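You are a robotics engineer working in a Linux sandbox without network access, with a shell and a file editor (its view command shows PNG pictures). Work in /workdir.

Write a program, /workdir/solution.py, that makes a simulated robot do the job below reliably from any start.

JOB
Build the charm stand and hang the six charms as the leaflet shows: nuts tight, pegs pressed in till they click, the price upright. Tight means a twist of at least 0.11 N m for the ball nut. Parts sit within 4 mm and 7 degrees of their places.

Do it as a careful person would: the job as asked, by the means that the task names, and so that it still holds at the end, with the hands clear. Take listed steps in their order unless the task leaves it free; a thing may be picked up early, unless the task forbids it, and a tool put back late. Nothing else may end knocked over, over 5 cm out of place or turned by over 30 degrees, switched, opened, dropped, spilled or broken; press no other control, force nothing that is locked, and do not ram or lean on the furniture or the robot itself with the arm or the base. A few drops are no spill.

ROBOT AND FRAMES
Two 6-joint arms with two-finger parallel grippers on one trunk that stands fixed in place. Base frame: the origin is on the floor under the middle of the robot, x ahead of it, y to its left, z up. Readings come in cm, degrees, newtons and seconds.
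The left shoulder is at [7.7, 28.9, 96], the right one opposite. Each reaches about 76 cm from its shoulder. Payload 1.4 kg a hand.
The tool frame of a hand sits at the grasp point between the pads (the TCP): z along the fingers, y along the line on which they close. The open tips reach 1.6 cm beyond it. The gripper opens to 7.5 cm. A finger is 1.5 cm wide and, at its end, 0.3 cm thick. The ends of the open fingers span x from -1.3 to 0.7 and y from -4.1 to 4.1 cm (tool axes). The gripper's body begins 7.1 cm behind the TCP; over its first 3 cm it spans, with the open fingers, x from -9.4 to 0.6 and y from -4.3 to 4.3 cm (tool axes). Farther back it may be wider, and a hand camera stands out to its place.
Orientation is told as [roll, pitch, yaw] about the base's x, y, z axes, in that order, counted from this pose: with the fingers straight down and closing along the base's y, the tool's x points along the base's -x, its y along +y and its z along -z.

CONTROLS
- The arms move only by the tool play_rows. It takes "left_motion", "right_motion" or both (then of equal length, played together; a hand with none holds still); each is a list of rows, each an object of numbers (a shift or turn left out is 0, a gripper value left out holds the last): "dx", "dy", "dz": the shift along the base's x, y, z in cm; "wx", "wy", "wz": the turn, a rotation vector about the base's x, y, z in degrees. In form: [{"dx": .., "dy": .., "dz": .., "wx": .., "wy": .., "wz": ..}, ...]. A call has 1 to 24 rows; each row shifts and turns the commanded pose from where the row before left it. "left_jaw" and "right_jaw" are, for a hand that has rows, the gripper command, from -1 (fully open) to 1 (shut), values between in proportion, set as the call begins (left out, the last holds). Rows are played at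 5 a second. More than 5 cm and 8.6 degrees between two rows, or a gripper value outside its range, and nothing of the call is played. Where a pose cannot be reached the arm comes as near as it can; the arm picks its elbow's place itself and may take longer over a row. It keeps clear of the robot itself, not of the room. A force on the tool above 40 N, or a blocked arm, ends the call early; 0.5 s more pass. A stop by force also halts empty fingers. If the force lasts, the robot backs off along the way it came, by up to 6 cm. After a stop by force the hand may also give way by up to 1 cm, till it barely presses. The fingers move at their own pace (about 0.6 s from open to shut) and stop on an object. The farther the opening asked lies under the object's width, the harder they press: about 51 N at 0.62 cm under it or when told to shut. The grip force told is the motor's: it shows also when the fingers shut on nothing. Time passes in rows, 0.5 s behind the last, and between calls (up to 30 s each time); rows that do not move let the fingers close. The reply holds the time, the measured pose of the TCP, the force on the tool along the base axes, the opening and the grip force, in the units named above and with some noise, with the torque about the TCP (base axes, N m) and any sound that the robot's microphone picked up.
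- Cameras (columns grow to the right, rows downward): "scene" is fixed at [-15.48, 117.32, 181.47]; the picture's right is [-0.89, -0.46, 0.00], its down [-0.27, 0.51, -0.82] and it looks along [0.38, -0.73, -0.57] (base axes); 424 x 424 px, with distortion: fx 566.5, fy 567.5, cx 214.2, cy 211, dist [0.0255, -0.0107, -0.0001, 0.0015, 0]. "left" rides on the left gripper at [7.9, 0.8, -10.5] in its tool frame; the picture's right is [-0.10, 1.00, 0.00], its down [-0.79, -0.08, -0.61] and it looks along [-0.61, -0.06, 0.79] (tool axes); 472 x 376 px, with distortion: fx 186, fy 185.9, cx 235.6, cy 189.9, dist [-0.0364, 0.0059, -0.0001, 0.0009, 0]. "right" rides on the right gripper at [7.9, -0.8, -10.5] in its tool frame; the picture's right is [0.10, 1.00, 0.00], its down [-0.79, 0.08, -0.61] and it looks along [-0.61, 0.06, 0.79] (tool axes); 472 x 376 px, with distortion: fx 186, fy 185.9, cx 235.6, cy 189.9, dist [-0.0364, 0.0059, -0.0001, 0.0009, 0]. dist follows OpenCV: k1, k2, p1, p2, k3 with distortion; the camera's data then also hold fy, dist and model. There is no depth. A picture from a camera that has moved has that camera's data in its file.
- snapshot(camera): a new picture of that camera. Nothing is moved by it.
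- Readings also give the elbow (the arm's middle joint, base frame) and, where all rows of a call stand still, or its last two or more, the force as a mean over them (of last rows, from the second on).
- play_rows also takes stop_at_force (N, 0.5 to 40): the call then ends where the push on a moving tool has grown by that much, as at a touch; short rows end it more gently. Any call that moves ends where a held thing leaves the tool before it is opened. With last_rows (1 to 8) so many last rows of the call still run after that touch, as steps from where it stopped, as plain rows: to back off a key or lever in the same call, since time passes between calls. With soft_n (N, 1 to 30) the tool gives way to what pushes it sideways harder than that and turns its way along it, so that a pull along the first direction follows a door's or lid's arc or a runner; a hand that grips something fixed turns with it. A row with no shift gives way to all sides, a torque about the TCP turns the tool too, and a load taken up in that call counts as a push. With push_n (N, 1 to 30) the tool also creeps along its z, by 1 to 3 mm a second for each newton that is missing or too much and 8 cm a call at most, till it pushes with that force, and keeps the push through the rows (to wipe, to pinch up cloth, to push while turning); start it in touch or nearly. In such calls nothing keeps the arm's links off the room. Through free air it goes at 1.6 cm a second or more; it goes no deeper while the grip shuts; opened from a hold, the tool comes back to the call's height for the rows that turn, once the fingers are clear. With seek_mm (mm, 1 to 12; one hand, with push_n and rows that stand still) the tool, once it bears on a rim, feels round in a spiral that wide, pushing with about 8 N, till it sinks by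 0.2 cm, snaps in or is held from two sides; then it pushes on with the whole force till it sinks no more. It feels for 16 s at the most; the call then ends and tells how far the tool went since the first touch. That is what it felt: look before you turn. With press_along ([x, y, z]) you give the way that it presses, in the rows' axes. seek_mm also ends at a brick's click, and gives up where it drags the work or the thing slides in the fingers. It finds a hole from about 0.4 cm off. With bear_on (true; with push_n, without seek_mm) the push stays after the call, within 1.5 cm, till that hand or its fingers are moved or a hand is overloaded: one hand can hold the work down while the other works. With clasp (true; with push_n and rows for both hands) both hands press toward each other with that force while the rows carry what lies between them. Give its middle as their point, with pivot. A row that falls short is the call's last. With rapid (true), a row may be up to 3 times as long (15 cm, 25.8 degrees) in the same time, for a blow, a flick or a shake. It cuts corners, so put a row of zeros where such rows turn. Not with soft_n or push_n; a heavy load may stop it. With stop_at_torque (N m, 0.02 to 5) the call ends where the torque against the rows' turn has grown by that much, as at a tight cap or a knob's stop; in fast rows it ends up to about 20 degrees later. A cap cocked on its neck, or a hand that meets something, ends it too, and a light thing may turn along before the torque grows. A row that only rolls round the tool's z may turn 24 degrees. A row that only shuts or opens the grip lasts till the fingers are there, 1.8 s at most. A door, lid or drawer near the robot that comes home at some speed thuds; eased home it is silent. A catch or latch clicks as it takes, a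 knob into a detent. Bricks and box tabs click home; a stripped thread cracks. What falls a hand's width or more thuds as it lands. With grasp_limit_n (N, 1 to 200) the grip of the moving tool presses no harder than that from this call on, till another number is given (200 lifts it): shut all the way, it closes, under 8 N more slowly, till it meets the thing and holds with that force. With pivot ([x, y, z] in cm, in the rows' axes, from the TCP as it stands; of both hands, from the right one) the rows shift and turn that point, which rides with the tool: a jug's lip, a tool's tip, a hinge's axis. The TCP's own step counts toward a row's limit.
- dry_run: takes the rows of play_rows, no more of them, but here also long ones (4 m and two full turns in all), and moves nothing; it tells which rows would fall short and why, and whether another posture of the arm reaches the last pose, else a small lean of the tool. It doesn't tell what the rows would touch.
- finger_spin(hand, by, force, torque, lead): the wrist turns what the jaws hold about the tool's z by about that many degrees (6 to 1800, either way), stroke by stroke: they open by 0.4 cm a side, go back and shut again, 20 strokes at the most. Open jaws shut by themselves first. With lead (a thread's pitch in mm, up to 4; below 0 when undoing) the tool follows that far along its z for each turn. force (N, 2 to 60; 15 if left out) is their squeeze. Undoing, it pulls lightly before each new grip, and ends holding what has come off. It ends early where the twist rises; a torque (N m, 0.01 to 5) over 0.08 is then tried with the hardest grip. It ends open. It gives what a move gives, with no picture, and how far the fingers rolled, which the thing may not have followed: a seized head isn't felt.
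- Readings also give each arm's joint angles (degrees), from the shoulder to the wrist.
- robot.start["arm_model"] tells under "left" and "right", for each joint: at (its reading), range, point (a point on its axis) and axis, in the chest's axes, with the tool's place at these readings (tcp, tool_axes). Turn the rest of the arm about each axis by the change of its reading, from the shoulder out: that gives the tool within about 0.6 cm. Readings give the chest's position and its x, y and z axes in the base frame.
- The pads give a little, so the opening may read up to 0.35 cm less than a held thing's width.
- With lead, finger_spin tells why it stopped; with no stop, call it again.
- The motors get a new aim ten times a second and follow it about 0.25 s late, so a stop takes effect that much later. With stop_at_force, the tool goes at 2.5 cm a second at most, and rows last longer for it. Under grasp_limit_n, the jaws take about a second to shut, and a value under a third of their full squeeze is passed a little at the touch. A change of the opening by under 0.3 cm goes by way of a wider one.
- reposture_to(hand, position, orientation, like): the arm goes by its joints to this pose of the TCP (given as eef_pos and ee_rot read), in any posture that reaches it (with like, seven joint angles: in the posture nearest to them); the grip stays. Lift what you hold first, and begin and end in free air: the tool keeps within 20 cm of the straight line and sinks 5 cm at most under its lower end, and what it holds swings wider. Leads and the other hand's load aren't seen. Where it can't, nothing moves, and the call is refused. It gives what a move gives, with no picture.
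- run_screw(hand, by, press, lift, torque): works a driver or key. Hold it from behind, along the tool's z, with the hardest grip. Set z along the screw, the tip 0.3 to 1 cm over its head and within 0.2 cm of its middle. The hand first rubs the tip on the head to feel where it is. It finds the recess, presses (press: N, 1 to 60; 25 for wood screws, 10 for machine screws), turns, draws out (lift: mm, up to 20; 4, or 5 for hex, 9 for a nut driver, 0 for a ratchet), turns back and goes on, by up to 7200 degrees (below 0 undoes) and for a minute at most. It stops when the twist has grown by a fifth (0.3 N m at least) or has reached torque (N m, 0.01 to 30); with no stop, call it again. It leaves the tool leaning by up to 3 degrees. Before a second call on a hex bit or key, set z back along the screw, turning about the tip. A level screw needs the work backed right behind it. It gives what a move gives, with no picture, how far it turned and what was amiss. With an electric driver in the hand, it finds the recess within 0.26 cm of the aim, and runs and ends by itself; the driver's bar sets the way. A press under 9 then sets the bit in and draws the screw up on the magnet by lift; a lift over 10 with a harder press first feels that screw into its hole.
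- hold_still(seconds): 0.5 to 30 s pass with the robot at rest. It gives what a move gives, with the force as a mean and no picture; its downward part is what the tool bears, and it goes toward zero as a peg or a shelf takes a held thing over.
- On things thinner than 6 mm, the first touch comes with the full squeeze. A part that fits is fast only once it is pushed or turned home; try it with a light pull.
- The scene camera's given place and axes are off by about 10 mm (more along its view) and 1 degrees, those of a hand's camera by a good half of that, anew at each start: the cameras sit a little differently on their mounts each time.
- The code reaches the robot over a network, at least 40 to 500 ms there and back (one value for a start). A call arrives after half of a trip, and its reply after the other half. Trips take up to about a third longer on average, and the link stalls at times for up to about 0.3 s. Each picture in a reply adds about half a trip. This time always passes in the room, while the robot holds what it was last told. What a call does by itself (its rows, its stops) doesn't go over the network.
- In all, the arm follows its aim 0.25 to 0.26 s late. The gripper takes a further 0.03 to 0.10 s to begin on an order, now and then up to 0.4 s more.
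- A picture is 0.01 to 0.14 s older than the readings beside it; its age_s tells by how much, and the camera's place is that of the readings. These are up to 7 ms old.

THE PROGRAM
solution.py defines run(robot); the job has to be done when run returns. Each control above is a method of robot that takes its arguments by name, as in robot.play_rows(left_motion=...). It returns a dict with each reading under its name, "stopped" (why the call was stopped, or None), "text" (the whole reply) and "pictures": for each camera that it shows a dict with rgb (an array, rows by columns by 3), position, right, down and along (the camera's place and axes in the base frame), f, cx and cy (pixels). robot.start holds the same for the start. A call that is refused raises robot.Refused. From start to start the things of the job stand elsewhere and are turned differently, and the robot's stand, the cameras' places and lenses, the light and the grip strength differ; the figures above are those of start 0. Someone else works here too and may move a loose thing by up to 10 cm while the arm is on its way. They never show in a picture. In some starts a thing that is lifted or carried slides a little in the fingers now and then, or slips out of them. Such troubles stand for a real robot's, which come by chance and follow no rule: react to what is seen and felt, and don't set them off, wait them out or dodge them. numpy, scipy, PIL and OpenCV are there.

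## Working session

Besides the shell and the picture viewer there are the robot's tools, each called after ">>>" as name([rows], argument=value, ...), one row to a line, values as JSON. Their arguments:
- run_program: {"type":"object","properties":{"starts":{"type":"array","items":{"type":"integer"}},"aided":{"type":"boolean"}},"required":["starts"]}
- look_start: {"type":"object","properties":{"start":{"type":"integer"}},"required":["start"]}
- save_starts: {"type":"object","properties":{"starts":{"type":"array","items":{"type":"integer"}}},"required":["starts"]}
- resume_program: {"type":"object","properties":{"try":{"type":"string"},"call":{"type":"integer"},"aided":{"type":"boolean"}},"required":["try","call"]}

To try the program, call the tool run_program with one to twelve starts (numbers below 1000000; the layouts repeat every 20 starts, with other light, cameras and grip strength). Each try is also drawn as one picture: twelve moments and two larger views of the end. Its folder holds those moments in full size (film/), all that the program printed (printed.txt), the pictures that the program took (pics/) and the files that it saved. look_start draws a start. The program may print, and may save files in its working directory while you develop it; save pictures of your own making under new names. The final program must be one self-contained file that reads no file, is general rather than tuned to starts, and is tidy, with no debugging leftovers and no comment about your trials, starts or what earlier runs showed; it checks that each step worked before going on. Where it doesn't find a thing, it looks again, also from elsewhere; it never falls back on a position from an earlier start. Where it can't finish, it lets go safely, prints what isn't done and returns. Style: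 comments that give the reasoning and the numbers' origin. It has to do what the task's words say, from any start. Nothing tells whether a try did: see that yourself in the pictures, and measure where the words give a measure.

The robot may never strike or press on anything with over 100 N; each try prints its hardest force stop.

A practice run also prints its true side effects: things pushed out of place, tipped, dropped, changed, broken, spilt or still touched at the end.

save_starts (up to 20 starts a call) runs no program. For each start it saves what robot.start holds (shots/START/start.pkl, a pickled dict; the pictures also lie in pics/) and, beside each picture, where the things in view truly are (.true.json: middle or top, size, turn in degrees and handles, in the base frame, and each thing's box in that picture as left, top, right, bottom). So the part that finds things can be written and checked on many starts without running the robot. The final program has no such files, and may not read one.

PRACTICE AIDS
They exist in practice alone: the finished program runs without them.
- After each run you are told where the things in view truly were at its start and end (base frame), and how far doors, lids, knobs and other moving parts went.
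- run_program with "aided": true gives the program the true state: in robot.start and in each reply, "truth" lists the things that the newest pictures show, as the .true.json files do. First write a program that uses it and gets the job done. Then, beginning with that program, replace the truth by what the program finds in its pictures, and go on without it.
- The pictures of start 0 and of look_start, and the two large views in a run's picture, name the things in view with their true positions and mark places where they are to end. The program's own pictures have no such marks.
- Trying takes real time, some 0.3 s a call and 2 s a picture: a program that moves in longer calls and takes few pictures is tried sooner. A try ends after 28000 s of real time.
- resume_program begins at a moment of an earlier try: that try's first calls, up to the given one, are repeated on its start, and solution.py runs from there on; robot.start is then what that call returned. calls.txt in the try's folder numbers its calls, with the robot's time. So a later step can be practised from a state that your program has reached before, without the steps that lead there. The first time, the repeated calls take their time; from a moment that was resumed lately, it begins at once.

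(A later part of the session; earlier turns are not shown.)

```bash
cd /workdir; ls; wc -l src/*.py dev/*.py; ls runs | tail -30; df -h /workdir | tail -1
```

```text
dev
pics
runs
shots
solution.py
src
start0
v
   160 src/10_geometry.py
   142 src/20_shapes.py
   143 src/30_parts.py
   536 src/40_vision.py
    86 src/45_finding.py
   242 src/50_arms.py
   174 src/55_routes.py
   198 src/60_grips.py
   177 src/65_looking.py
   214 src/70_handling.py
   325 src/75_fitting.py
   103 src/80_nuts.py
   118 src/85_pegs.py
   205 src/90_job.py
    31 dev/arm0.py
     7 dev/brief.py
     5 dev/build.py
  2842 dev/built.py
    59 dev/bundle.py
    33 dev/c1.py
    70 dev/c2.py
    19 dev/c3.py
   104 dev/devlog.py
     7 dev/e1.py
    35 dev/e2.py
    23 dev/e3.py
     4 dev/e4.py
    26 dev/e5.py
    12 dev/e6.py
    21 dev/fake.py
    25 dev/fr.py
    54 dev/geo.py
    16 dev/k0.py
     6 dev/lg.py
   101 dev/meas.py
     7 dev/miss.py
    17 dev/mont.py
    28 dev/off.py
    12 dev/ov.py
    86 dev/sim.py
     5 dev/sub.py
    20 dev/t1.py
    22 dev/t10.py
    12 dev/t11.py
    11 dev/t12.py
    16 dev/t13.py
    26 dev/t14.py
    19 dev/t15.py
    28 dev/t2.py
    15 dev/t3.py
    18 dev/t4.py
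    14 dev/t5.py
    10 dev/t6.py
     8 dev/t7.py
    26 dev/t8.py
    14 dev/t9.py
    15 dev/top.py
    13 dev/zoom.py
    14 dev/zp.py
  6779 total
033_start29
033_start31
033_start33
033_start34
033_start37
034_start20
035_start20
036_start20
037_start40
037_start41
037_start42
037_start43
037_start44
037_start45
037_start46
037_start52
037_start54
037_start56
038_start60
038_start61
038_start62
038_start63
038_start66
038_start67
038_start69
038_start71
038_start72
038_start73
038_start76
038_start79
/dev/vda        252G  9.7G   72G  12% /
```

```bash
cd /workdir; cat src/00* src/10_geometry.py src/30_parts.py 2>/dev/null
```

```text
import contextlib
import itertools
import math
import re
from collections import namedtuple

import cv2
import numpy as np
from scipy.optimize import linear_sum_assignment
from scipy.sparse.csgraph import dijkstra
from scipy.spatial import ConvexHull
from scipy.spatial.transform import Rotation

cv2.setNumThreads(1)

# ---------------------------------------------------------------- geometry
# Lengths are cm and angles degrees. A pose is a 4 x 4 matrix.

X, Y, Z = np.eye(3)
DOWN = np.diag([-1.0, 1.0, -1.0])  # the tool's axes at roll = pitch = yaw = 0
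HANDS = ("left", "right")
SIDE = {"left": 1, "right": -1}
OTHER = {"left": "right", "right": "left"}
TABLE = 74.0  # height of the table top, triangulated with the hand cameras


def norm(v):
    return float(np.linalg.norm(v))


def unit(v):
    v = np.asarray(v, float)
    return v / np.maximum(np.linalg.norm(v, axis=-1, keepdims=True), 1e-12)


def rot(v):
    """The turn that a rotation vector stands for."""
    return cv2.Rodrigues(np.radians(np.asarray(v, float)))[0]


def rotvec(R):
    return Rotation.from_matrix(R[:3, :3]).as_rotvec(degrees=True)


def pose(p=(0, 0, 0), R=None):
    T = np.eye(4)
    T[:3, 3] = p
    if R is not None:
        T[:3, :3] = R
    return T


def inv(T):
    return pose(-T[:3, :3].T @ T[:3, 3], T[:3, :3].T)


def apply(T, P):
    return np.asarray(P, float) @ T[:3, :3].T + T[:3, 3]


def shifted(T, d):
    return pose(T[:3, 3] + d, T[:3, :3])


def turned(T, w, about):
    """T turned by the rotation vector w round a point."""
    R = rot(w)
    return pose(R @ (T[:3, 3] - about) + about, R @ T[:3, :3])


def between(A, B, s):
    """The pose at the share s of the straight way from A to B."""
    w = rotvec(B[:3, :3] @ A[:3, :3].T)
    return pose(A[:3, 3] + s * (B[:3, 3] - A[:3, 3]), rot(s * w) @ A[:3, :3])


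def gap(A, B):
    """Distance and angle between two poses."""
    return norm(A[:3, 3] - B[:3, 3]), norm(rotvec(A[:3, :3] @ B[:3, :3].T))


def heading(T):
    return math.degrees(math.atan2(T[1, 0] - T[0, 1], T[0, 0] + T[1, 1]))


def wrap(angle, period=360.0):
    return (angle + period / 2) % period - period / 2


def flat(x, y, yaw, z=TABLE):
    return pose([x, y, z], rot([0, 0, yaw]))


def tool(p, yaw=0.0, lean=0.0, roll=0.0):
    """A tool pose whose fingers lean from straight down towards the heading yaw."""
    return pose(p, rot([0, 0, yaw]) @ rot([0, -lean, 0]) @ DOWN @ rot([0, 0, roll]))


# ---------------------------------------------------------------- kinematics
# Link lengths and ranges are those of robot.start["arm_model"]. Its third joint
# is a dummy and is left out, so a posture has six angles.

UPPER, FORE, BEND = 26.4, 25.224, 13.76  # the elbow is straight at a reading of BEND
WRIST, HAND, CRANK = 7.4, 16.63, 4.4     # the TCP lies CRANK beside the roll axis
# The ranges that are used: the shoulder leans back only so far that the elbow stays over
# the robot's own stand, and the elbow stays short of straight.
JOINT_MIN = np.array([-85.0, -35, BEND + 8, -86, 6, -116])
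JOINT_MAX = np.array([85.0, 116, 165, 86, 174, 116])


def arm_base(hand):
    return np.array([6.0, 30.0 * SIDE[hand], 96.0])


def posture(hand, T):
    """Joint angles for a tool pose, or for each of an array of them. Beyond reach the elbow is straight."""
    s = SIDE[hand]
    x, y, z, p = (np.moveaxis(T[..., :3, i], -1, 0) for i in range(4))
    w = ((p - HAND * z - CRANK * x).T - arm_base(hand)).T
    az = np.arctan2(w[1], w[0])
    ca, sa = np.cos(az), np.sin(az)
    lean = np.arctan2(z[0] * ca + z[1] * sa, -z[2])
    side = np.arcsin(np.clip(z[1] * ca - z[0] * sa, -1, 1))
    r = np.hypot(w[0], w[1]) - 2.0 - WRIST * np.sin(lean)
    h = w[2] + WRIST * np.cos(lean)
    elbow = np.arccos(np.clip((r * r + h * h - UPPER ** 2 - FORE ** 2) / (2 * UPPER * FORE), -1, 1))
    shoulder = np.arctan2(r, h) - np.arctan2(FORE * np.sin(elbow), UPPER + FORE * np.cos(elbow))
    axis5 = np.array([np.cos(lean) * ca, np.cos(lean) * sa, np.sin(lean)])
    roll = np.arctan2((y * axis5).sum(0), -(x * axis5).sum(0))
    q = np.degrees(np.stack([-s * az, shoulder, elbow, -lean - shoulder - elbow, s * side, -s * roll], -1))
    return q + [0, 0, BEND, 180 - BEND, 90, 0]


def leeway(q):
    """How far a posture, or each of many, is from the nearest end of a joint's range."""
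    return np.minimum(q - JOINT_MIN, JOINT_MAX - q).min(-1)


def chain(hand, q):
    """The tool's pose at a posture, and a point and the direction of each joint's axis."""
    s = SIDE[hand]
    lean = 180 - q[1] - q[2] - q[3]
    a, b = math.radians(q[1]), math.radians(q[1] + q[2] - BEND)
    swing = rot([0, 0, -s * q[0]])
    out, across = swing[:, 0], swing[:, 1]
    leaned = swing @ rot([0, -lean, 0])
    R = leaned @ rot([s * (q[4] - 90), 0, 0]) @ DOWN @ rot([0, 0, -s * q[5]])
    shoulder = arm_base(hand) + 2.0 * out
    elbow = shoulder + UPPER * (math.sin(a) * out + math.cos(a) * Z)
    wrist = elbow + FORE * (math.sin(b) * out + math.cos(b) * Z)
    cross = wrist - WRIST * leaned[:, 2]
    T = pose(cross + HAND * R[:, 2] + CRANK * R[:, 0], R)
    points = np.array([arm_base(hand), shoulder, elbow, wrist, cross, cross])
    return T, points, np.array([-s * Z, across, across, across, s * leaned[:, 0], -s * R[:, 2]])


def jacobian(hand, q):
    """Shift (cm) and turn (degrees) of the tool, in base axes, per degree of each joint."""
    T, points, axes = chain(hand, q)
    return np.vstack([np.radians(np.cross(axes, T[:3, 3] - points)).T, axes.T])
# ---------------------------------------------------------------- the kit
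# The sizes come from fitting these shapes to close pictures of the parts. A part's x
# points to the back of the stand, its y to the left as seen from the front, its z up.

# A material's colour is (log R/G, log G/B) relative to the table's, how far that may stray
# along and across its hue, and the range of its lightness (log G) relative to the table's.
COLOURS = {
    "walnut": (0.26, 0.20, 0.13, 0.055, -1.9, -0.40),
    "oak": (0.18, 0.27, 0.11, 0.040, -1.6, 0.25),
    "birch": (0.125, 0.225, 0.10, 0.040, -1.3, 0.25),
    "teal": (-0.52, 0.07, 0.25, 0.090, -1.2, 0.30),
    "star": (0.21, 0.95, 0.48, 0.110, -1.3, 0.30),
    "flower": (0.44, -0.08, 0.20, 0.085, -1.5, 0.10),
    "cloud": (-0.28, -0.35, 0.27, 0.110, -1.7, 0.10),
    "butterfly": (0.31, -0.36, 0.24, 0.110, -2.0, -0.20),
    "tree": (-0.28, 0.56, 0.30, 0.120, -1.5, 0.10),
    "house": (0.78, 0.21, 0.32, 0.090, -2.0, -0.30),
    "black": (0.03, 0.04, 0.20, 0.130, -4.0, -0.90),
    "white": (0.03, 0.05, 0.14, 0.070, -3.0, 0.60),
    "steel": (0.01, 0.01, 0.16, 0.090, -3.0, 0.60),
}
M = {name: i for i, name in enumerate(COLOURS)}
PALETTE = np.array(list(COLOURS.values()), np.float32)
CHARMS = ("star", "flower", "cloud", "butterfly", "tree", "house")  # the leaflet's order, from the left

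POSTS = ("post 0", "post 1")
PLINTH_TOP, POST_X, POST_Y, SLOT_X, SLOT_DEPTH = 1.8, 2.2, 14.2, -3.43, 1.1
TENON, POST, STUD = 1.6, 12.5, 3.3            # lengths of a post's three pieces
RAIL_HEIGHT, PEG_PITCH, PEG_Z, DOWEL_Y = 2.4, 4.6, 1.3, 4.6
PIN, PEG_END = 1.15, -4.85                    # a peg's ends, from its shoulder
DOWEL, HEADER_HEIGHT, RING = 1.5, 4.5, 1.4    # RING is the outer radius of a charm's ring
RING_HEIGHT = {"star": 5.6, "flower": 5.6, "cloud": 4.8, "butterfly": 5.5, "tree": 5.5, "house": 5.5}
CHARM_SLOTS = [(x, y) for x in (-9.0, 0.0, 9.0) for y in (2.8, -2.8)]
WEIGHT = {"post": 0.45, "rail": 0.9, "header": 0.35, "price": 0.1}  # newtons, from the arm's sag


def kind_of(name):
    return "charm" if name in CHARMS else name.split()[0]


def peg_y(i):
    return (2.5 - i) * PEG_PITCH


def lobes(circles, middle):
    """The outline of overlapping (y, z, radius) circles, all round a point within them."""
    t = np.radians(np.arange(0, 360, 10))
    rays = np.column_stack([np.cos(t), np.sin(t)])
    c = np.array(circles)
    along = rays @ (c[:, :2] - middle).T
    square = along ** 2 - ((c[:, :2] - middle) ** 2).sum(1) + c[:, 2] ** 2
    return middle + rays * np.where(square > 0, along + np.sqrt(np.abs(square)), 0).max(1)[:, None]


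def mirrored(half):
    """A whole outline from its side with y > 0, given from the bottom to the apex."""
    return half + [(-y, z) for y, z in half[-2::-1]]


def charm_outlines():
    fifths = np.radians(np.arange(90, 450, 36))
    star = [(r * math.cos(t), -3.48 + r * math.sin(t)) for t, r in zip(fifths, itertools.cycle((1.68, 0.75)))]
    petals = [(1.05 * math.cos(t), -3.45 + 1.05 * math.sin(t), 0.6) for t in fifths[::2]]
    wings = [(s * y, z, r) for s in (1, -1) for y, z, r in ((0.78, -2.7, 0.82), (0.65, -4.15, 0.65))]
    puffs = [(0.9, -3.4, 0.7), (-0.9, -3.4, 0.7), (0, -2.7, 0.9), (0, -3.4, 0.7)]
    return {"star": star,
            "flower": lobes(petals + [(0, -3.45, 0.9)], np.array([0, -3.45])),
            "cloud": lobes(puffs, np.array([0, -3.2])),
            "butterfly": lobes(wings + [(0, -3.3, 0.8)], np.array([0, -3.3])),
            "tree": mirrored([(1.6, -4.8), (0.75, -3.6), (1.2, -3.6), (0, -1.8)]),
            "house": mirrored([(1.25, -4.8), (1.25, -3.4), (1.6, -3.4), (0, -1.8)])}


def kit_shapes():
    walnut, oak, birch = M["walnut"], M["oak"], M["birch"]
    origin = np.zeros(3)
    plinth = Shape().box((-5, -16.2, 0), (5, 16.2, PLINTH_TOP), walnut).slot((SLOT_X, 0, PLINTH_TOP), 0.6, 6.13, walnut)
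    rail = Shape().box((-0.9, -16, 0), (0.9, 16, RAIL_HEIGHT), oak)
    header = Shape().box((-0.5, -6.2, 0), (0.5, 6.2, HEADER_HEIGHT), M["teal"])
    for s in (1, -1):
        plinth.slot((POST_X, s * POST_Y, PLINTH_TOP), 1.23, 1.23, walnut)
        rail.bore((0, s * POST_Y, RAIL_HEIGHT), Z, 0.32, oak).bore((0, s * DOWEL_Y, RAIL_HEIGHT), Z, 0.31, oak)
        header.lathe((0, s * DOWEL_Y, 0), Z, [(-DOWEL, 0.28), (0, 0.28)], walnut, (True, False))
    for i in range(6):
        rail.bore((-0.9, peg_y(i), PEG_Z), -X, 0.3, oak)
    post = Shape().box((-0.9, -0.9, 0), (0.9, 0.9, POST), M["white"]).box((-0.57, -0.57, -TENON), (0.57, 0.57, 0), oak)
    post.lathe(origin, Z, [(POST, 0.28), (POST + STUD, 0.28)], M["steel"], (False, True))
    peg = Shape().lathe(origin, X, [(0, 0.26), (PIN - 0.1, 0.26), (PIN, 0.2)], walnut, (False, True))
    peg.lathe(origin, X, [(-3.0, 0.4), (0, 0.4)], walnut, (False, True))
    peg.lathe(origin, X, [(PEG_END, 0.47), (-4.5, 0.7), (-4.1, 0.7), (-3.0, 0.4)], walnut, (True, False))
    ball = [(1.1 + 1.3 * math.sin(a), 1.3 * math.cos(a)) for a in np.radians(np.linspace(-57.8, 67.4, 8))]
    charm_rack = Shape().box((-11, -5.5, 0), (11, 5.5, 2.0), birch)
    for x, y in CHARM_SLOTS:
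        charm_rack.slot((x, y, 2.0), 1.0, 3.5, birch)
    shapes = {"plinth": plinth, "rail": rail, "header": header, "post": post, "peg": peg, "charm rack": charm_rack,
              "nut": Shape().lathe(origin, Z, ball, walnut),
              "price": Shape().box((-0.25, -3, 0), (0.25, 3, 4.8), M["black"]),
              "kit rack": Shape().box((-2, -6.4, 0), (18.5, 6.4, 2.4), birch),
              "peg rack": Shape().box((-1.23, -12.5, 0), (1.23, 12.5, 1.35), birch)}
    for _, y, _ in RACKS["peg rack"].values():  # the ribs beside each groove
        shapes["peg rack"].solid(cuboid((-1.23, y - 0.75, 1.35), (1.23, y + 0.75, 1.75)), opaque=False)
    hoop = circle(X, 10)[0] * RING
    for name, outline in charm_outlines().items():
        shapes[name] = Shape().prism(outline, -0.4, 0.4, M[name], opaque=False)
        shapes[name].solid(cuboid((-0.4, -0.6, -4.0), (0.4, 0.6, -2.9)))
        shapes[name].solid(np.vstack([hoop - 0.12 * X, hoop + 0.12 * X]), opaque=False)
    return shapes


# What each rack holds, and where. The charms' slots are told apart by colour.
RACKS = {"kit rack": {"price": (0, 0, 1.3), "header": (8, 0, 2.4), "post 0": (16.5, 3.5, 2.4), "post 1": (16.5, -3.5, 2.4)},
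         "peg rack": {f"peg {i}": (2.19, (2.5 - i) * 4.2, 1.86) for i in range(6)}}

# A finger's two edges that stand out against the room in its own camera's picture, from
# the tip back, with y counted outward from the pad.
FINGER_OUTER = [(0.67, 0.12, 1.67), (0.67, 0.43, 0.01), (0.73, 0.67, -1.49), (0.74, 1.63, -3.79)]
FINGER_INNER = [(-0.33, 0.02, 1.78), (-1.79, 0.0, 0.13), (-4.1, 0.16, -2.49)]


def finger_shape(s):
    """The finger on the side s of the tool's y: a triangular plate that thins towards its tip."""
    def layers(*rows):
        return [(x, s * y, z) for z, back, inner, outer in rows for x in (back, 0.7) for y in (inner, outer)]

    shape = Shape().solid(layers((1.7, -0.4, 0, 0.2), (-1.5, -3.25, 0.05, 0.75)), spacing=0.45)
    shape.solid(layers((-1.5, -3.25, 0.05, 0.75), (-3, -4.9, 0.15, 1.4)))
    shape.solid(layers((-3, -4.9, 0.15, 1.4), (-4.5, -9.4, 0.2, 2.3), (-6, -9.4, 0.2, 2.6)), spacing=1.0)
    for edge, out in ((FINGER_OUTER, s * Y), (FINGER_INNER, -s * Y)):
        points = np.array(edge) * [1, s, 1]
            shape.straight(a, b, out + 3 * X - 3 * Z, out - 3 * X + 3 * Z, M["black"])
    return shape


def palm_shape():
    """The gripper's slides and motor, and the hand camera on its stalk."""
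    ring = circle(Z, 10)[0] * 3.0 - CRANK * X
    shape = Shape().solid(cuboid((-9.4, -4.6, -8.3), (0.6, 4.6, -5.8)), spacing=1.1)
    shape.solid(np.vstack([ring - 8.3 * Z, ring - 20 * Z]), spacing=1.4)
    shape.solid(cuboid((6.8, -2.0, -12.6), (9.6, 2.0, -9.7)), opaque=False, spacing=1.1)
    return shape.solid(cuboid((-1.5, -1, -11.6), (6.8, 1, -10.6)), opaque=False, spacing=1.1)
```

```bash
cd /workdir; cat src/50_arms.py src/55_routes.py
```

```text
# ---------------------------------------------------------------- moving the arms
# The joints are springs with friction. So all rows are worked out as joint angles: each
# joint is told to go past its aim by as much as it will trail, and a force is asked for by
# winding up each joint by its share.

STIFFNESS = np.array([80.0, 80, 80, 10, 10, 10])  # N m per radian, from the sag under known loads
JERK = np.array([0.07, 0.15, 0.22, 0.3, 0.25, 0.18])  # the scatter of where they stop, as they stick and slip
# A motor runs ahead of its joint by a share of its windup. The first joint, which carries no
# weight, also gives at first and stays behind within its gears' play. (By the same calibration.)
FLEX = np.array([0.04, 0.06, 0.035, 0.05, 0.06, 0.08])
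GIVE, PLAY = np.array([0.2, 0, 0, 0, 0, 0]), np.array([0.09, 0, 0, 0, 0, 0])
OPEN = 7.5


class Failed(Exception):
    """A step can't go on as it was planned."""


class NoWay(Failed):
    """A move wasn't begun."""


def trailing(hand, q):
    """How far the joints stay behind their command; friction grows with the weight that they carry."""
    elbow, wrist, cross = np.linalg.norm((chain(hand, q)[1][2:5] - arm_base(hand))[:, :2], axis=1) - 2
    return np.array([0.5, 0.38 + 0.012 * elbow + 0.021 * wrist, 1.0, 0.65 + 0.054 * abs(cross - wrist), 0.7, 0.65])


def windup(links, force, at):
    """The joint angles that make the tool press with a force (N) at a point."""
    _, points, axes = links
    return np.degrees(np.cross(axes, at - points) @ force / 100 / STIFFNESS)


def surest_step(J, error, q):
    """The joints' step that undoes the error best, given that each joint that moves at all adds its scatter."""
    best = np.inf, None
    jerk = JERK / [1, 1, max(math.sin(math.radians(q[2] - BEND)), 0.3), 1, 1, 1]  # a nearly straight elbow is erratic
    for moving in itertools.product((0, 1), repeat=6):
        A = J * moving
        step = np.linalg.solve(A.T @ A + 1e-3 * np.eye(6), -A.T @ error)
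        best = min(best, (norm(error + A @ step) ** 2 + norm(A * jerk) ** 2, step), key=lambda pair: pair[0])
    return best[1]


def tool_reading(reply, hand):
    R = Rotation.from_euler("xyz", reply[hand + "_ee_rot"], degrees=True).as_matrix()
    return pose(reply[hand + "_eef_pos"], R @ DOWN)


def camera_reading(picture):
    axes = np.column_stack([picture["right"], picture["down"], picture["along"]])
    return pose(picture["position"], Rotation.from_matrix(axes).as_matrix())


class Arms(Kit):
    """The robot, with the estimate kept up to date by every reply."""

    def __init__(self, robot):
        start = robot.start
        self.mounts = {hand: inv(tool_reading(start, hand)) @ camera_reading(start["pictures"][hand]) for hand in HANDS}
        super().__init__(self.mounts)
        self.robot = robot
        self.motors, self.q, self.width, self.command = {}, {}, {}, {}
        self.opening = dict.fromkeys(HANDS, OPEN)
        self.lag = {hand: np.zeros((2, 6)) for hand in HANDS}  # what trailing() misses, going down and going up
        self.sounds = ""
        self.pictures = {}
        self.take(start)
        for hand in HANDS:
            self.resync(hand)

    def note(self, hand, T):
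        self.motors[hand] = posture(hand, T)
        wound = self.command.setdefault(hand, self.motors[hand]) - self.motors[hand]
        gears = self.motors[hand] - FLEX * np.clip(wound, -15, 15) - GIVE * np.clip(wound, -0.8, 0.8)
        self.q[hand] = np.clip(self.q.get(hand, gears), gears - PLAY, gears + PLAY)
        self.read(hand, self.q[hand], self.width[hand])

    def take(self, reply):
        for hand in HANDS:
            self.width[hand] = reply[hand + "_gripper_width"]
            self.note(hand, tool_reading(reply, hand))
        self.sounds += "".join(line for line in reply["text"].splitlines() if line.startswith("heard"))

    def resync(self, hand):
        """Rows are steps from a command that isn't told, so this sets it to where the arm is."""
        self.command[hand] = self.motors[hand]
        T = chain(hand, self.motors[hand])[0]
        angles = Rotation.from_matrix(T[:3, :3] @ DOWN).as_euler("xyz", degrees=True)
        try:
            self.take(self.robot.reposture_to(hand=hand, position=T[:3, 3].tolist(), orientation=angles.tolist()))
        except self.robot.Refused:
            pass

    def play(self, commands, still=2, openings=None, insist=False, **options):
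        """Plays a list of commanded postures for each hand, one to a row, and then rows that stand still.

        Returns whether stop_at_torque ended it."""
        rows = {hand: [] for hand in commands}
        for hand, path in commands.items():
            for q in path:
                A, B = chain(hand, self.command[hand])[0], chain(hand, q)[0]
                step = np.concatenate([B[:3, 3] - A[:3, 3], rotvec(B[:3, :3] @ A[:3, :3].T)])
                parts = int(max(norm(step[:3]) / 4.9, norm(step[3:]) / 8.5)) + 1  # the most that a row may take
                rows[hand] += [dict(zip(("dx", "dy", "dz", "wx", "wy", "wz"), (step / parts).tolist()))] * parts
                self.command[hand] = q
        count = max(map(len, rows.values())) + still
        for hand in rows:
            rows[hand] += [{"dx": 0.0}] * (count - len(rows[hand]))
        for hand, opening in (openings or {}).items():
            self.opening[hand] = opening
            options[hand + "_jaw"] = float(np.clip(1 - 2 * opening / OPEN, -1, 1))
        for first in range(0, count, 24):
            reply = self.robot.play_rows(**{hand + "_motion": rows[hand][first:first + 24] for hand in rows}, **options)
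            self.take(reply)
            stopped = reply["stopped"] or ""
            short = max(map(float, re.findall(r"short by ([0-9.]+) cm", reply["text"])), default=None)
            if stopped or short is not None:
                for hand in rows:
                    self.resync(hand)
                if "torque grew" in stopped:
                    return True
                # Friction at full stretch, or a push that was asked for, also counts as a block.
                harmless = not stopped or "blocked" in stopped or insist and "its limit" in stopped
                if not (harmless and (insist or count < 5) or not stopped and short < 1 and first + 24 >= count):
                    raise Failed(stopped or "the arm falls short")
        return False

    def jaws(self, hand, opening, **options):
        self.play({hand: []}, 2, {hand: min(opening, OPEN)}, **options)

    def ease(self, *hands):
        """Takes the windup out of the joints, so that nothing jumps when the fingers let go."""
        self.play({hand: [self.q[hand] + self.lag[hand].mean(0)] for hand in hands}, 0)

    def push(self, forces, postures=None, rows=4, still=2):
        """Presses with each hand's (force, point), from the postures or else from where the arms stand."""
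        commands = {}
        for hand, (force, at) in forces.items():
            q = (postures or self.q)[hand]
            extra = windup(self.joints[hand].links(q), force, at)
            extra += np.clip(extra, -1, 1) * trailing(hand, q) + self.lag[hand].mean(0)
            commands[hand] = [self.command[hand] + (q + extra - self.command[hand]) * (i + 1) / rows for i in range(rows)]
        self.play(commands, still, insist=True)

    def aim_at(self, hand, T):
        """The readings at which the tool is truly at T, or at each of many poses."""
        return self.joints[hand].readings(T @ inv(self.tools[hand].local))

    def bearing(self, hand, q):
        """The windup that carries the hand's load."""
        total = np.zeros(6)
        for thing in self.things.values():
            if thing.under(self.tools[hand]):
                links = self.joints[hand].links(q)
                middle = apply(links[0] @ inv(self.tools[hand].pose) @ thing.pose, thing.shape.solids[0][1])
                total += windup(links, WEIGHT.get(kind_of(thing.name), 0) * Z, middle)
        return total

    def lead(self, hand, way, pace):
        """Commands that take the arm through the postures of way, at up to pace cm a row."""
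        way = np.array([self.q[hand], *way])
        lengths = []
        for a, b in zip(way, way[1:]):
            moves = np.array([jacobian(hand, q) @ (b - a) for q in (a, (a + b) / 2, b)])
            lengths.append(max(np.linalg.norm(moves[:, :3], axis=1).max(), np.linalg.norm(moves[:, 3:], axis=1).max() / 1.6))
        along = np.concatenate([[0], np.cumsum(lengths)])
        # The rows grow and shrink by 1 cm at a time, or the soft wrist would swing.
        for n in itertools.count(1):
            strides = np.minimum(np.minimum(np.arange(n), np.arange(n)[::-1]) + min(pace, 1.4) / 2, pace)
            if strides.sum() >= along[-1] - 0.3:
                break
        stops = np.cumsum(strides) * along[-1] / strides.sum()
        path = np.column_stack([np.interp(stops, along, column) for column in way.T])
        commands, turn, side = [], way[0].copy(), np.zeros(6)
        for q in path:
            moving = np.abs(q - turn) > 0.12
            side[moving], turn[moving] = np.sign(q - turn)[moving], q[moving]
            lag = np.select([side < 0, side > 0], self.lag[hand], self.lag[hand].mean(0))
            commands.append(q + side * trailing(hand, q) + lag + self.bearing(hand, q))
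        return commands, side

    def learn(self, hand, aim, side, rate):
        """Takes note of what the joints missed their aim by. Near full stretch that says nothing."""
        if self.q[hand][2] > JOINT_MIN[2] + 15:
            miss = np.clip(aim - self.q[hand], -0.6, 0.6) * np.array([side < 0, side > 0])
            self.lag[hand] = np.clip(self.lag[hand] + rate * miss, -0.45, 0.45)

    def glide(self, ways, pace=3.8, free=True, still=2, **options):
        """Moves each hand along its list of postures. In free air, what it then misses by is learnt."""
        before = dict(self.q)
        leads = {hand: self.lead(hand, way, pace) for hand, way in ways.items()}
        self.play({hand: commands for hand, (commands, _) in leads.items()}, still, **options)
        for hand, (_, side) in leads.items():
            trace(self, hand, ways[hand][-1], len(leads[hand][0]))  #D
            if free and still:
                self.learn(hand, ways[hand][-1], side * (np.abs(self.q[hand] - before[hand]) > 1), 0.12)

    def inch(self, hand, step, brace=0.0):
        """Turns some joints by a little. The others rest midway in their friction, or that share of it to one side."""
        q, side = self.q[hand], np.sign(step)
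        lag = np.select([side < 0, side > 0], self.lag[hand], self.lag[hand].mean(0))
        edge = q + lag + self.bearing(hand, q) + np.where(side, side, brace) * trailing(hand, q)
        self.play({hand: [edge + side * np.maximum(side * (self.command[hand] - edge), 0) + step]}, 1)
        trace(self, hand, q + step, 0)  #D
        if not np.any(brace):
            self.learn(hand, q + step, side, 0.3)

    def straight(self, hand, poses, within=1.0):
        """Postures along the straight lines through the poses, or within that of them at the end of the arm's reach."""
        way, A, q = [], self.tools[hand].pose, self.q[hand]
        for B in poses:
            distance, angle = gap(A, B)
            n = max(1, math.ceil(distance / 2), math.ceil(angle / 6))
            for T in [between(A, B, (i + 1) / n) for i in range(n)]:
                way.append(np.clip(self.aim_at(hand, T), np.minimum(JOINT_MIN - 1, q), np.maximum(JOINT_MAX + 1, q)))
                if gap(self.joints[hand].links(way[-1])[0], T)[0] > within:
                    raise NoWay("out of reach")
            A = B
        return way

    def move(self, hand, *poses, pace=1.2, within=1.0, **options):
        self.glide({hand: self.straight(hand, poses, within)}, pace, **options)

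    def withdraw(self, hand, shift, pace=1.2):
        """Shifts a hand as nearly by that much as it can."""
        self.move(hand, shifted(self.tools[hand].pose, shift), pace=pace, within=np.inf, insist=True)

    def wiggle(self, hand):
        """Swings the arm slowly to either side, by enough to rub a part that bears on a rim some 3 mm along it."""
        slack = trailing(hand, self.q[hand])[0]
        swings = [*np.multiply((0.5, 0.75, 1, 1, -0.3, -0.55, -0.8, -1, -1), slack + 0.8), slack, slack, 0]
        self.play({hand: [self.command[hand] + swing * np.eye(6)[0] for swing in swings]}, 1, insist=True)

    def picture(self, hand):
        data = self.robot.snapshot(camera=hand)["pictures"][hand]
        # The camera's place is a newer and finer reading than the last reply's.
        self.note(hand, camera_reading(data) @ inv(self.mounts[hand]))
        pic = self.pictures[hand] = Picture(data, hand)
        self.balance(pic)
        return pic
# ---------------------------------------------------------------- keeping clear


PARKED = {"left": ((28, 35, 104), -25, 28), "right": ((28, -35, 104), 25, 28)}  # TCP, heading and lean
WALL = -51.0  # the nearest that the wall may be


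class Obstacles:
    """Bodies, as (shape, pose) pairs, that stand still while others move among them."""

    def __init__(self, bodies):
        self.points = np.vstack([apply(T, shape.skin) for shape, T in bodies])
        planes = [solid[0] @ inv(T) for shape, T in bodies for solid in shape.solids]
        self.firsts = np.cumsum([0] + [len(p) for p in planes[:-1]])
        self.planes = np.vstack(planes)

    def room(self, bodies, enough=1.0):
        """The least distance to other bodies, up to enough."""
        corners = np.vstack([apply(T, shape.corners) for shape, T in bodies])
        outside = self.planes[:, :3] @ corners.T + self.planes[:, 3:]
        least = min(enough, np.maximum.reduceat(outside, self.firsts).min())
        if least <= 0:
            return least
        points = self.points[((self.points > corners.min(0) - least) & (self.points < corners.max(0) + least)).all(1)]
        for shape, T in bodies if len(points) else ():
            local = apply(inv(T), points)
            for planes, middle, radius, _ in shape.solids:
                near = local[np.einsum("ij,ij->i", local - middle, local - middle) < (radius + least) ** 2]
                if len(near):
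                    least = min(least, (planes[:, :3] @ near.T + planes[:, 3:]).max(0).min())
        return least


def bare_box(lo, hi):
    """A solid so large that only its faces matter."""
    return Shape().solid(cuboid(lo, hi), spacing=500)


class Routes(Arms):
    """Moves that keep clear of the things, of the room and of the other arm."""

    def __init__(self, robot):
        super().__init__(robot)
        self.forearm = Shape().solid(cuboid((-3, -3.2, -3.5), (FORE, 3.2, 5)), spacing=2.5)
        self.wrist = Shape().solid(cuboid((-3.3, -3.3, -10), (9, 3.3, 3.3)), spacing=2.0)
        self.busy = set()  # the empty hands that have to stay where they are
        self.exits = {}    # for a hand that is close in among things, the shift that gets it out
        # The platform that the arms stand on and the mast on it, as dry_run tells them.
        self.fixed = [(bare_box((-40, -50, 0), (17, 50, 88)), np.eye(4)), (bare_box((-20, -8, 0), (-3, 8, 200)), np.eye(4))]
        self.furnish(np.eye(4), WALL)

    def furnish(self, room, wall):
        """Enters the table, and the wall at its right end, in the room's frame. A fingertip may brush the table."""
        self.fixed[2:] = [(bare_box((20, -150, 0), (150, 150, TABLE - 0.15)), room),
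                          (bare_box((-50, -150, 0), (150, wall, 200)), room)]

    def gripper(self, hand, T, width):
        fingers = [(finger.shape, T @ pose(s * width / 2 * Y)) for s, finger in zip((1, -1), self.fingers[hand])]
        return [(self.tools[hand].shape, T)] + fingers

    def arm(self, hand, q, width):
        """The bodies from the forearm to the fingers at the readings q."""
        T, points, axes = self.joints[hand].links(q)
        along, up = unit(points[3] - points[2]), unit(points[3] - points[4])
        return [(self.forearm, pose(points[2], np.column_stack([along, axes[2], np.cross(along, axes[2])]))),
                (self.wrist, pose(points[3], np.column_stack([np.cross(axes[2], up), axes[2], up]))),
                *self.gripper(hand, T @ self.tools[hand].local, width)]

    def load(self, hand):
        return [thing for thing in self.things.values() if thing.under(self.tools[hand])]

    def obstacles(self, hands, but=()):
        """Everything but these hands, what they carry and the things but."""
        moving = [self.tools[hand] for hand in hands] + list(but)
        bodies = [(thing.shape, thing.pose) for thing in self.things.values() if not any(map(thing.under, moving))]
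        for hand in set(HANDS) - set(hands):
            bodies += self.arm(hand, self.q[hand], self.width[hand])
        return Obstacles(self.fixed + bodies)

    def route(self, hand, goal, width):
        """A free way to a posture. The arm strays from the start, so it should get clear of things quickly."""
        for steepness, scatter in ((0.25, 0), (0.15, 20), (0.06, 30)):
            way = self.shortest(hand, goal, width, steepness, scatter)
            if way:
                log("  lenient route", steepness) if scatter else None  #D
                return way
        raise NoWay("no free way")

    def shortest(self, hand, goal, width, steepness, scatter):
        """The shortest way over places above and behind the two ends and scattered round them, or None."""
        obstacles = self.obstacles([hand])
        other = Obstacles(self.arm(OTHER[hand], self.q[OTHER[hand]], self.width[OTHER[hand]]))
        load = [(thing.shape, inv(self.tools[hand].pose) @ thing.pose) for thing in self.load(hand)]

        def room(q, enough):
            """The room to the things and to the other arm."""
            bodies = self.arm(hand, q, width)
            carried = [(shape, bodies[2][1] @ T) for shape, T in load]
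            return np.array([obstacles.room(bodies + carried, enough), other.room(bodies, enough + 1.5)])

        def length(a, b):
            """About how far the fastest part of the hand goes."""
            move = jacobian(hand, (a + b) / 2) @ (b - a)
            return norm(move[:3]) + 0.25 * norm(move[3:]) + 0.1 * norm(b - a) + 1e-3

        def free(a, b):
            # The arm strays by up to a cm on the way, and the robot holds back a row that comes
            # near its other arm. Next to the ends, less room than that calls for has to do.
            total, done = length(a, b), 0.0
            first, last = room(a, 2.0), room(b, 2.0)
            while done < total:
                needed = np.minimum(first + steepness * done, last + steepness * (total - done)) - 0.3
                spare = (room(a + (b - a) * done / total, 6.0) - np.clip(needed, np.minimum(first, last) / 2 - 0.05, [2.0, 3.2])).min()
                if spare < 0:
                    return False
                done += max(spare, 1.0)
            return True

        nodes = [self.q[hand], goal]
        if free(*nodes):
            return [goal]
        for q in nodes[:2] + [(nodes[0] + goal) / 2]:
            T = self.arm(hand, q, width)[2][1]
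            home = unit((arm_base(hand) - T[:3, 3]) * [1, 1, 0])
            for shift in [back + up * Z for back in (0 * Z, -4 * T[:3, 2], -10 * T[:3, 2], 9 * home, 18 * home) for up in (0, 4, 9, 17)][1:]:
                nodes.append(self.aim_at(hand, shifted(T, shift)))
            nodes += [q + step for step in self.random.normal(size=(scatter, 6)) * [8, 8, 12, 15, 12, 20] - [0, 8, 0, 0, 0, 0]]
        nodes += list(self.random.uniform([-10, -20, 70, 0, 60, -90], [40, 30, 120, 70, 120, 90], (12, 6)))
        least = np.min([[1.0, 2.0], room(nodes[0], 2.0), room(goal, 2.0)], 0)
        nodes = nodes[:2] + [q for q in nodes[2:] if leeway(q) > 0 and (room(q, 2.0) > least).all()]
        costs = np.zeros((len(nodes), len(nodes)))
        for i, j in itertools.combinations(range(len(nodes)), 2):
            costs[i, j] = costs[j, i] = length(nodes[i], nodes[j]) + 3
        checked = set()
        for _ in range(250):
            towards = dijkstra(costs, indices=1, return_predecessors=True)[1]
            if towards[0] < 0:
                break
            way = [0]
            while way[-1] != 1:
                way.append(towards[way[-1]])
            for i, j in zip(way, way[1:]):
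                if (i, j) not in checked and not free(nodes[i], nodes[j]):
                    costs[i, j] = costs[j, i] = 0
                    break
                checked.add((i, j))
            else:
                return [nodes[i] for i in way[1:]]
        return None

    def park(self, hand):
        if gap(self.tools[hand].pose, tool(*PARKED[hand]))[0] > 4:
            self.glide({hand: self.route(hand, self.aim_at(hand, tool(*PARKED[hand])), self.width[hand])})

    def travel(self, hand, T, opening=None):
        """Takes a hand to T through free air; an empty hand that is in the way makes room."""
        goal, other = self.aim_at(hand, T), OTHER[hand]
        if leeway(goal) < 0:
            raise NoWay("out of reach")
        if not self.load(other) and other not in self.busy:
            idle = Obstacles(self.arm(other, self.q[other], OPEN))
            if any(idle.room(self.arm(hand, goal + share * (self.q[hand] - goal), OPEN), 5) < 5 for share in np.arange(0, 0.9, 0.2)):
                self.park(other)
        # The fingers open on the way only if they have room for it from the start.
        opening = opening and min(opening, OPEN)
        early = opening and (opening < self.width[hand] or self.obstacles([hand]).room(self.arm(hand, self.q[hand], opening), 2) > 1.5)
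        way = self.route(hand, goal, max(self.width[hand], opening if early else 0))
        self.exits.pop(hand, None)
        self.glide({hand: way}, openings={hand: opening} if early else None)
        if gap(self.tools[hand].pose, T)[0] > 1.5:
            self.resync(hand)
            self.glide({hand: [goal]}, 1.2)
        if opening and not early:
            self.jaws(hand, opening)
```

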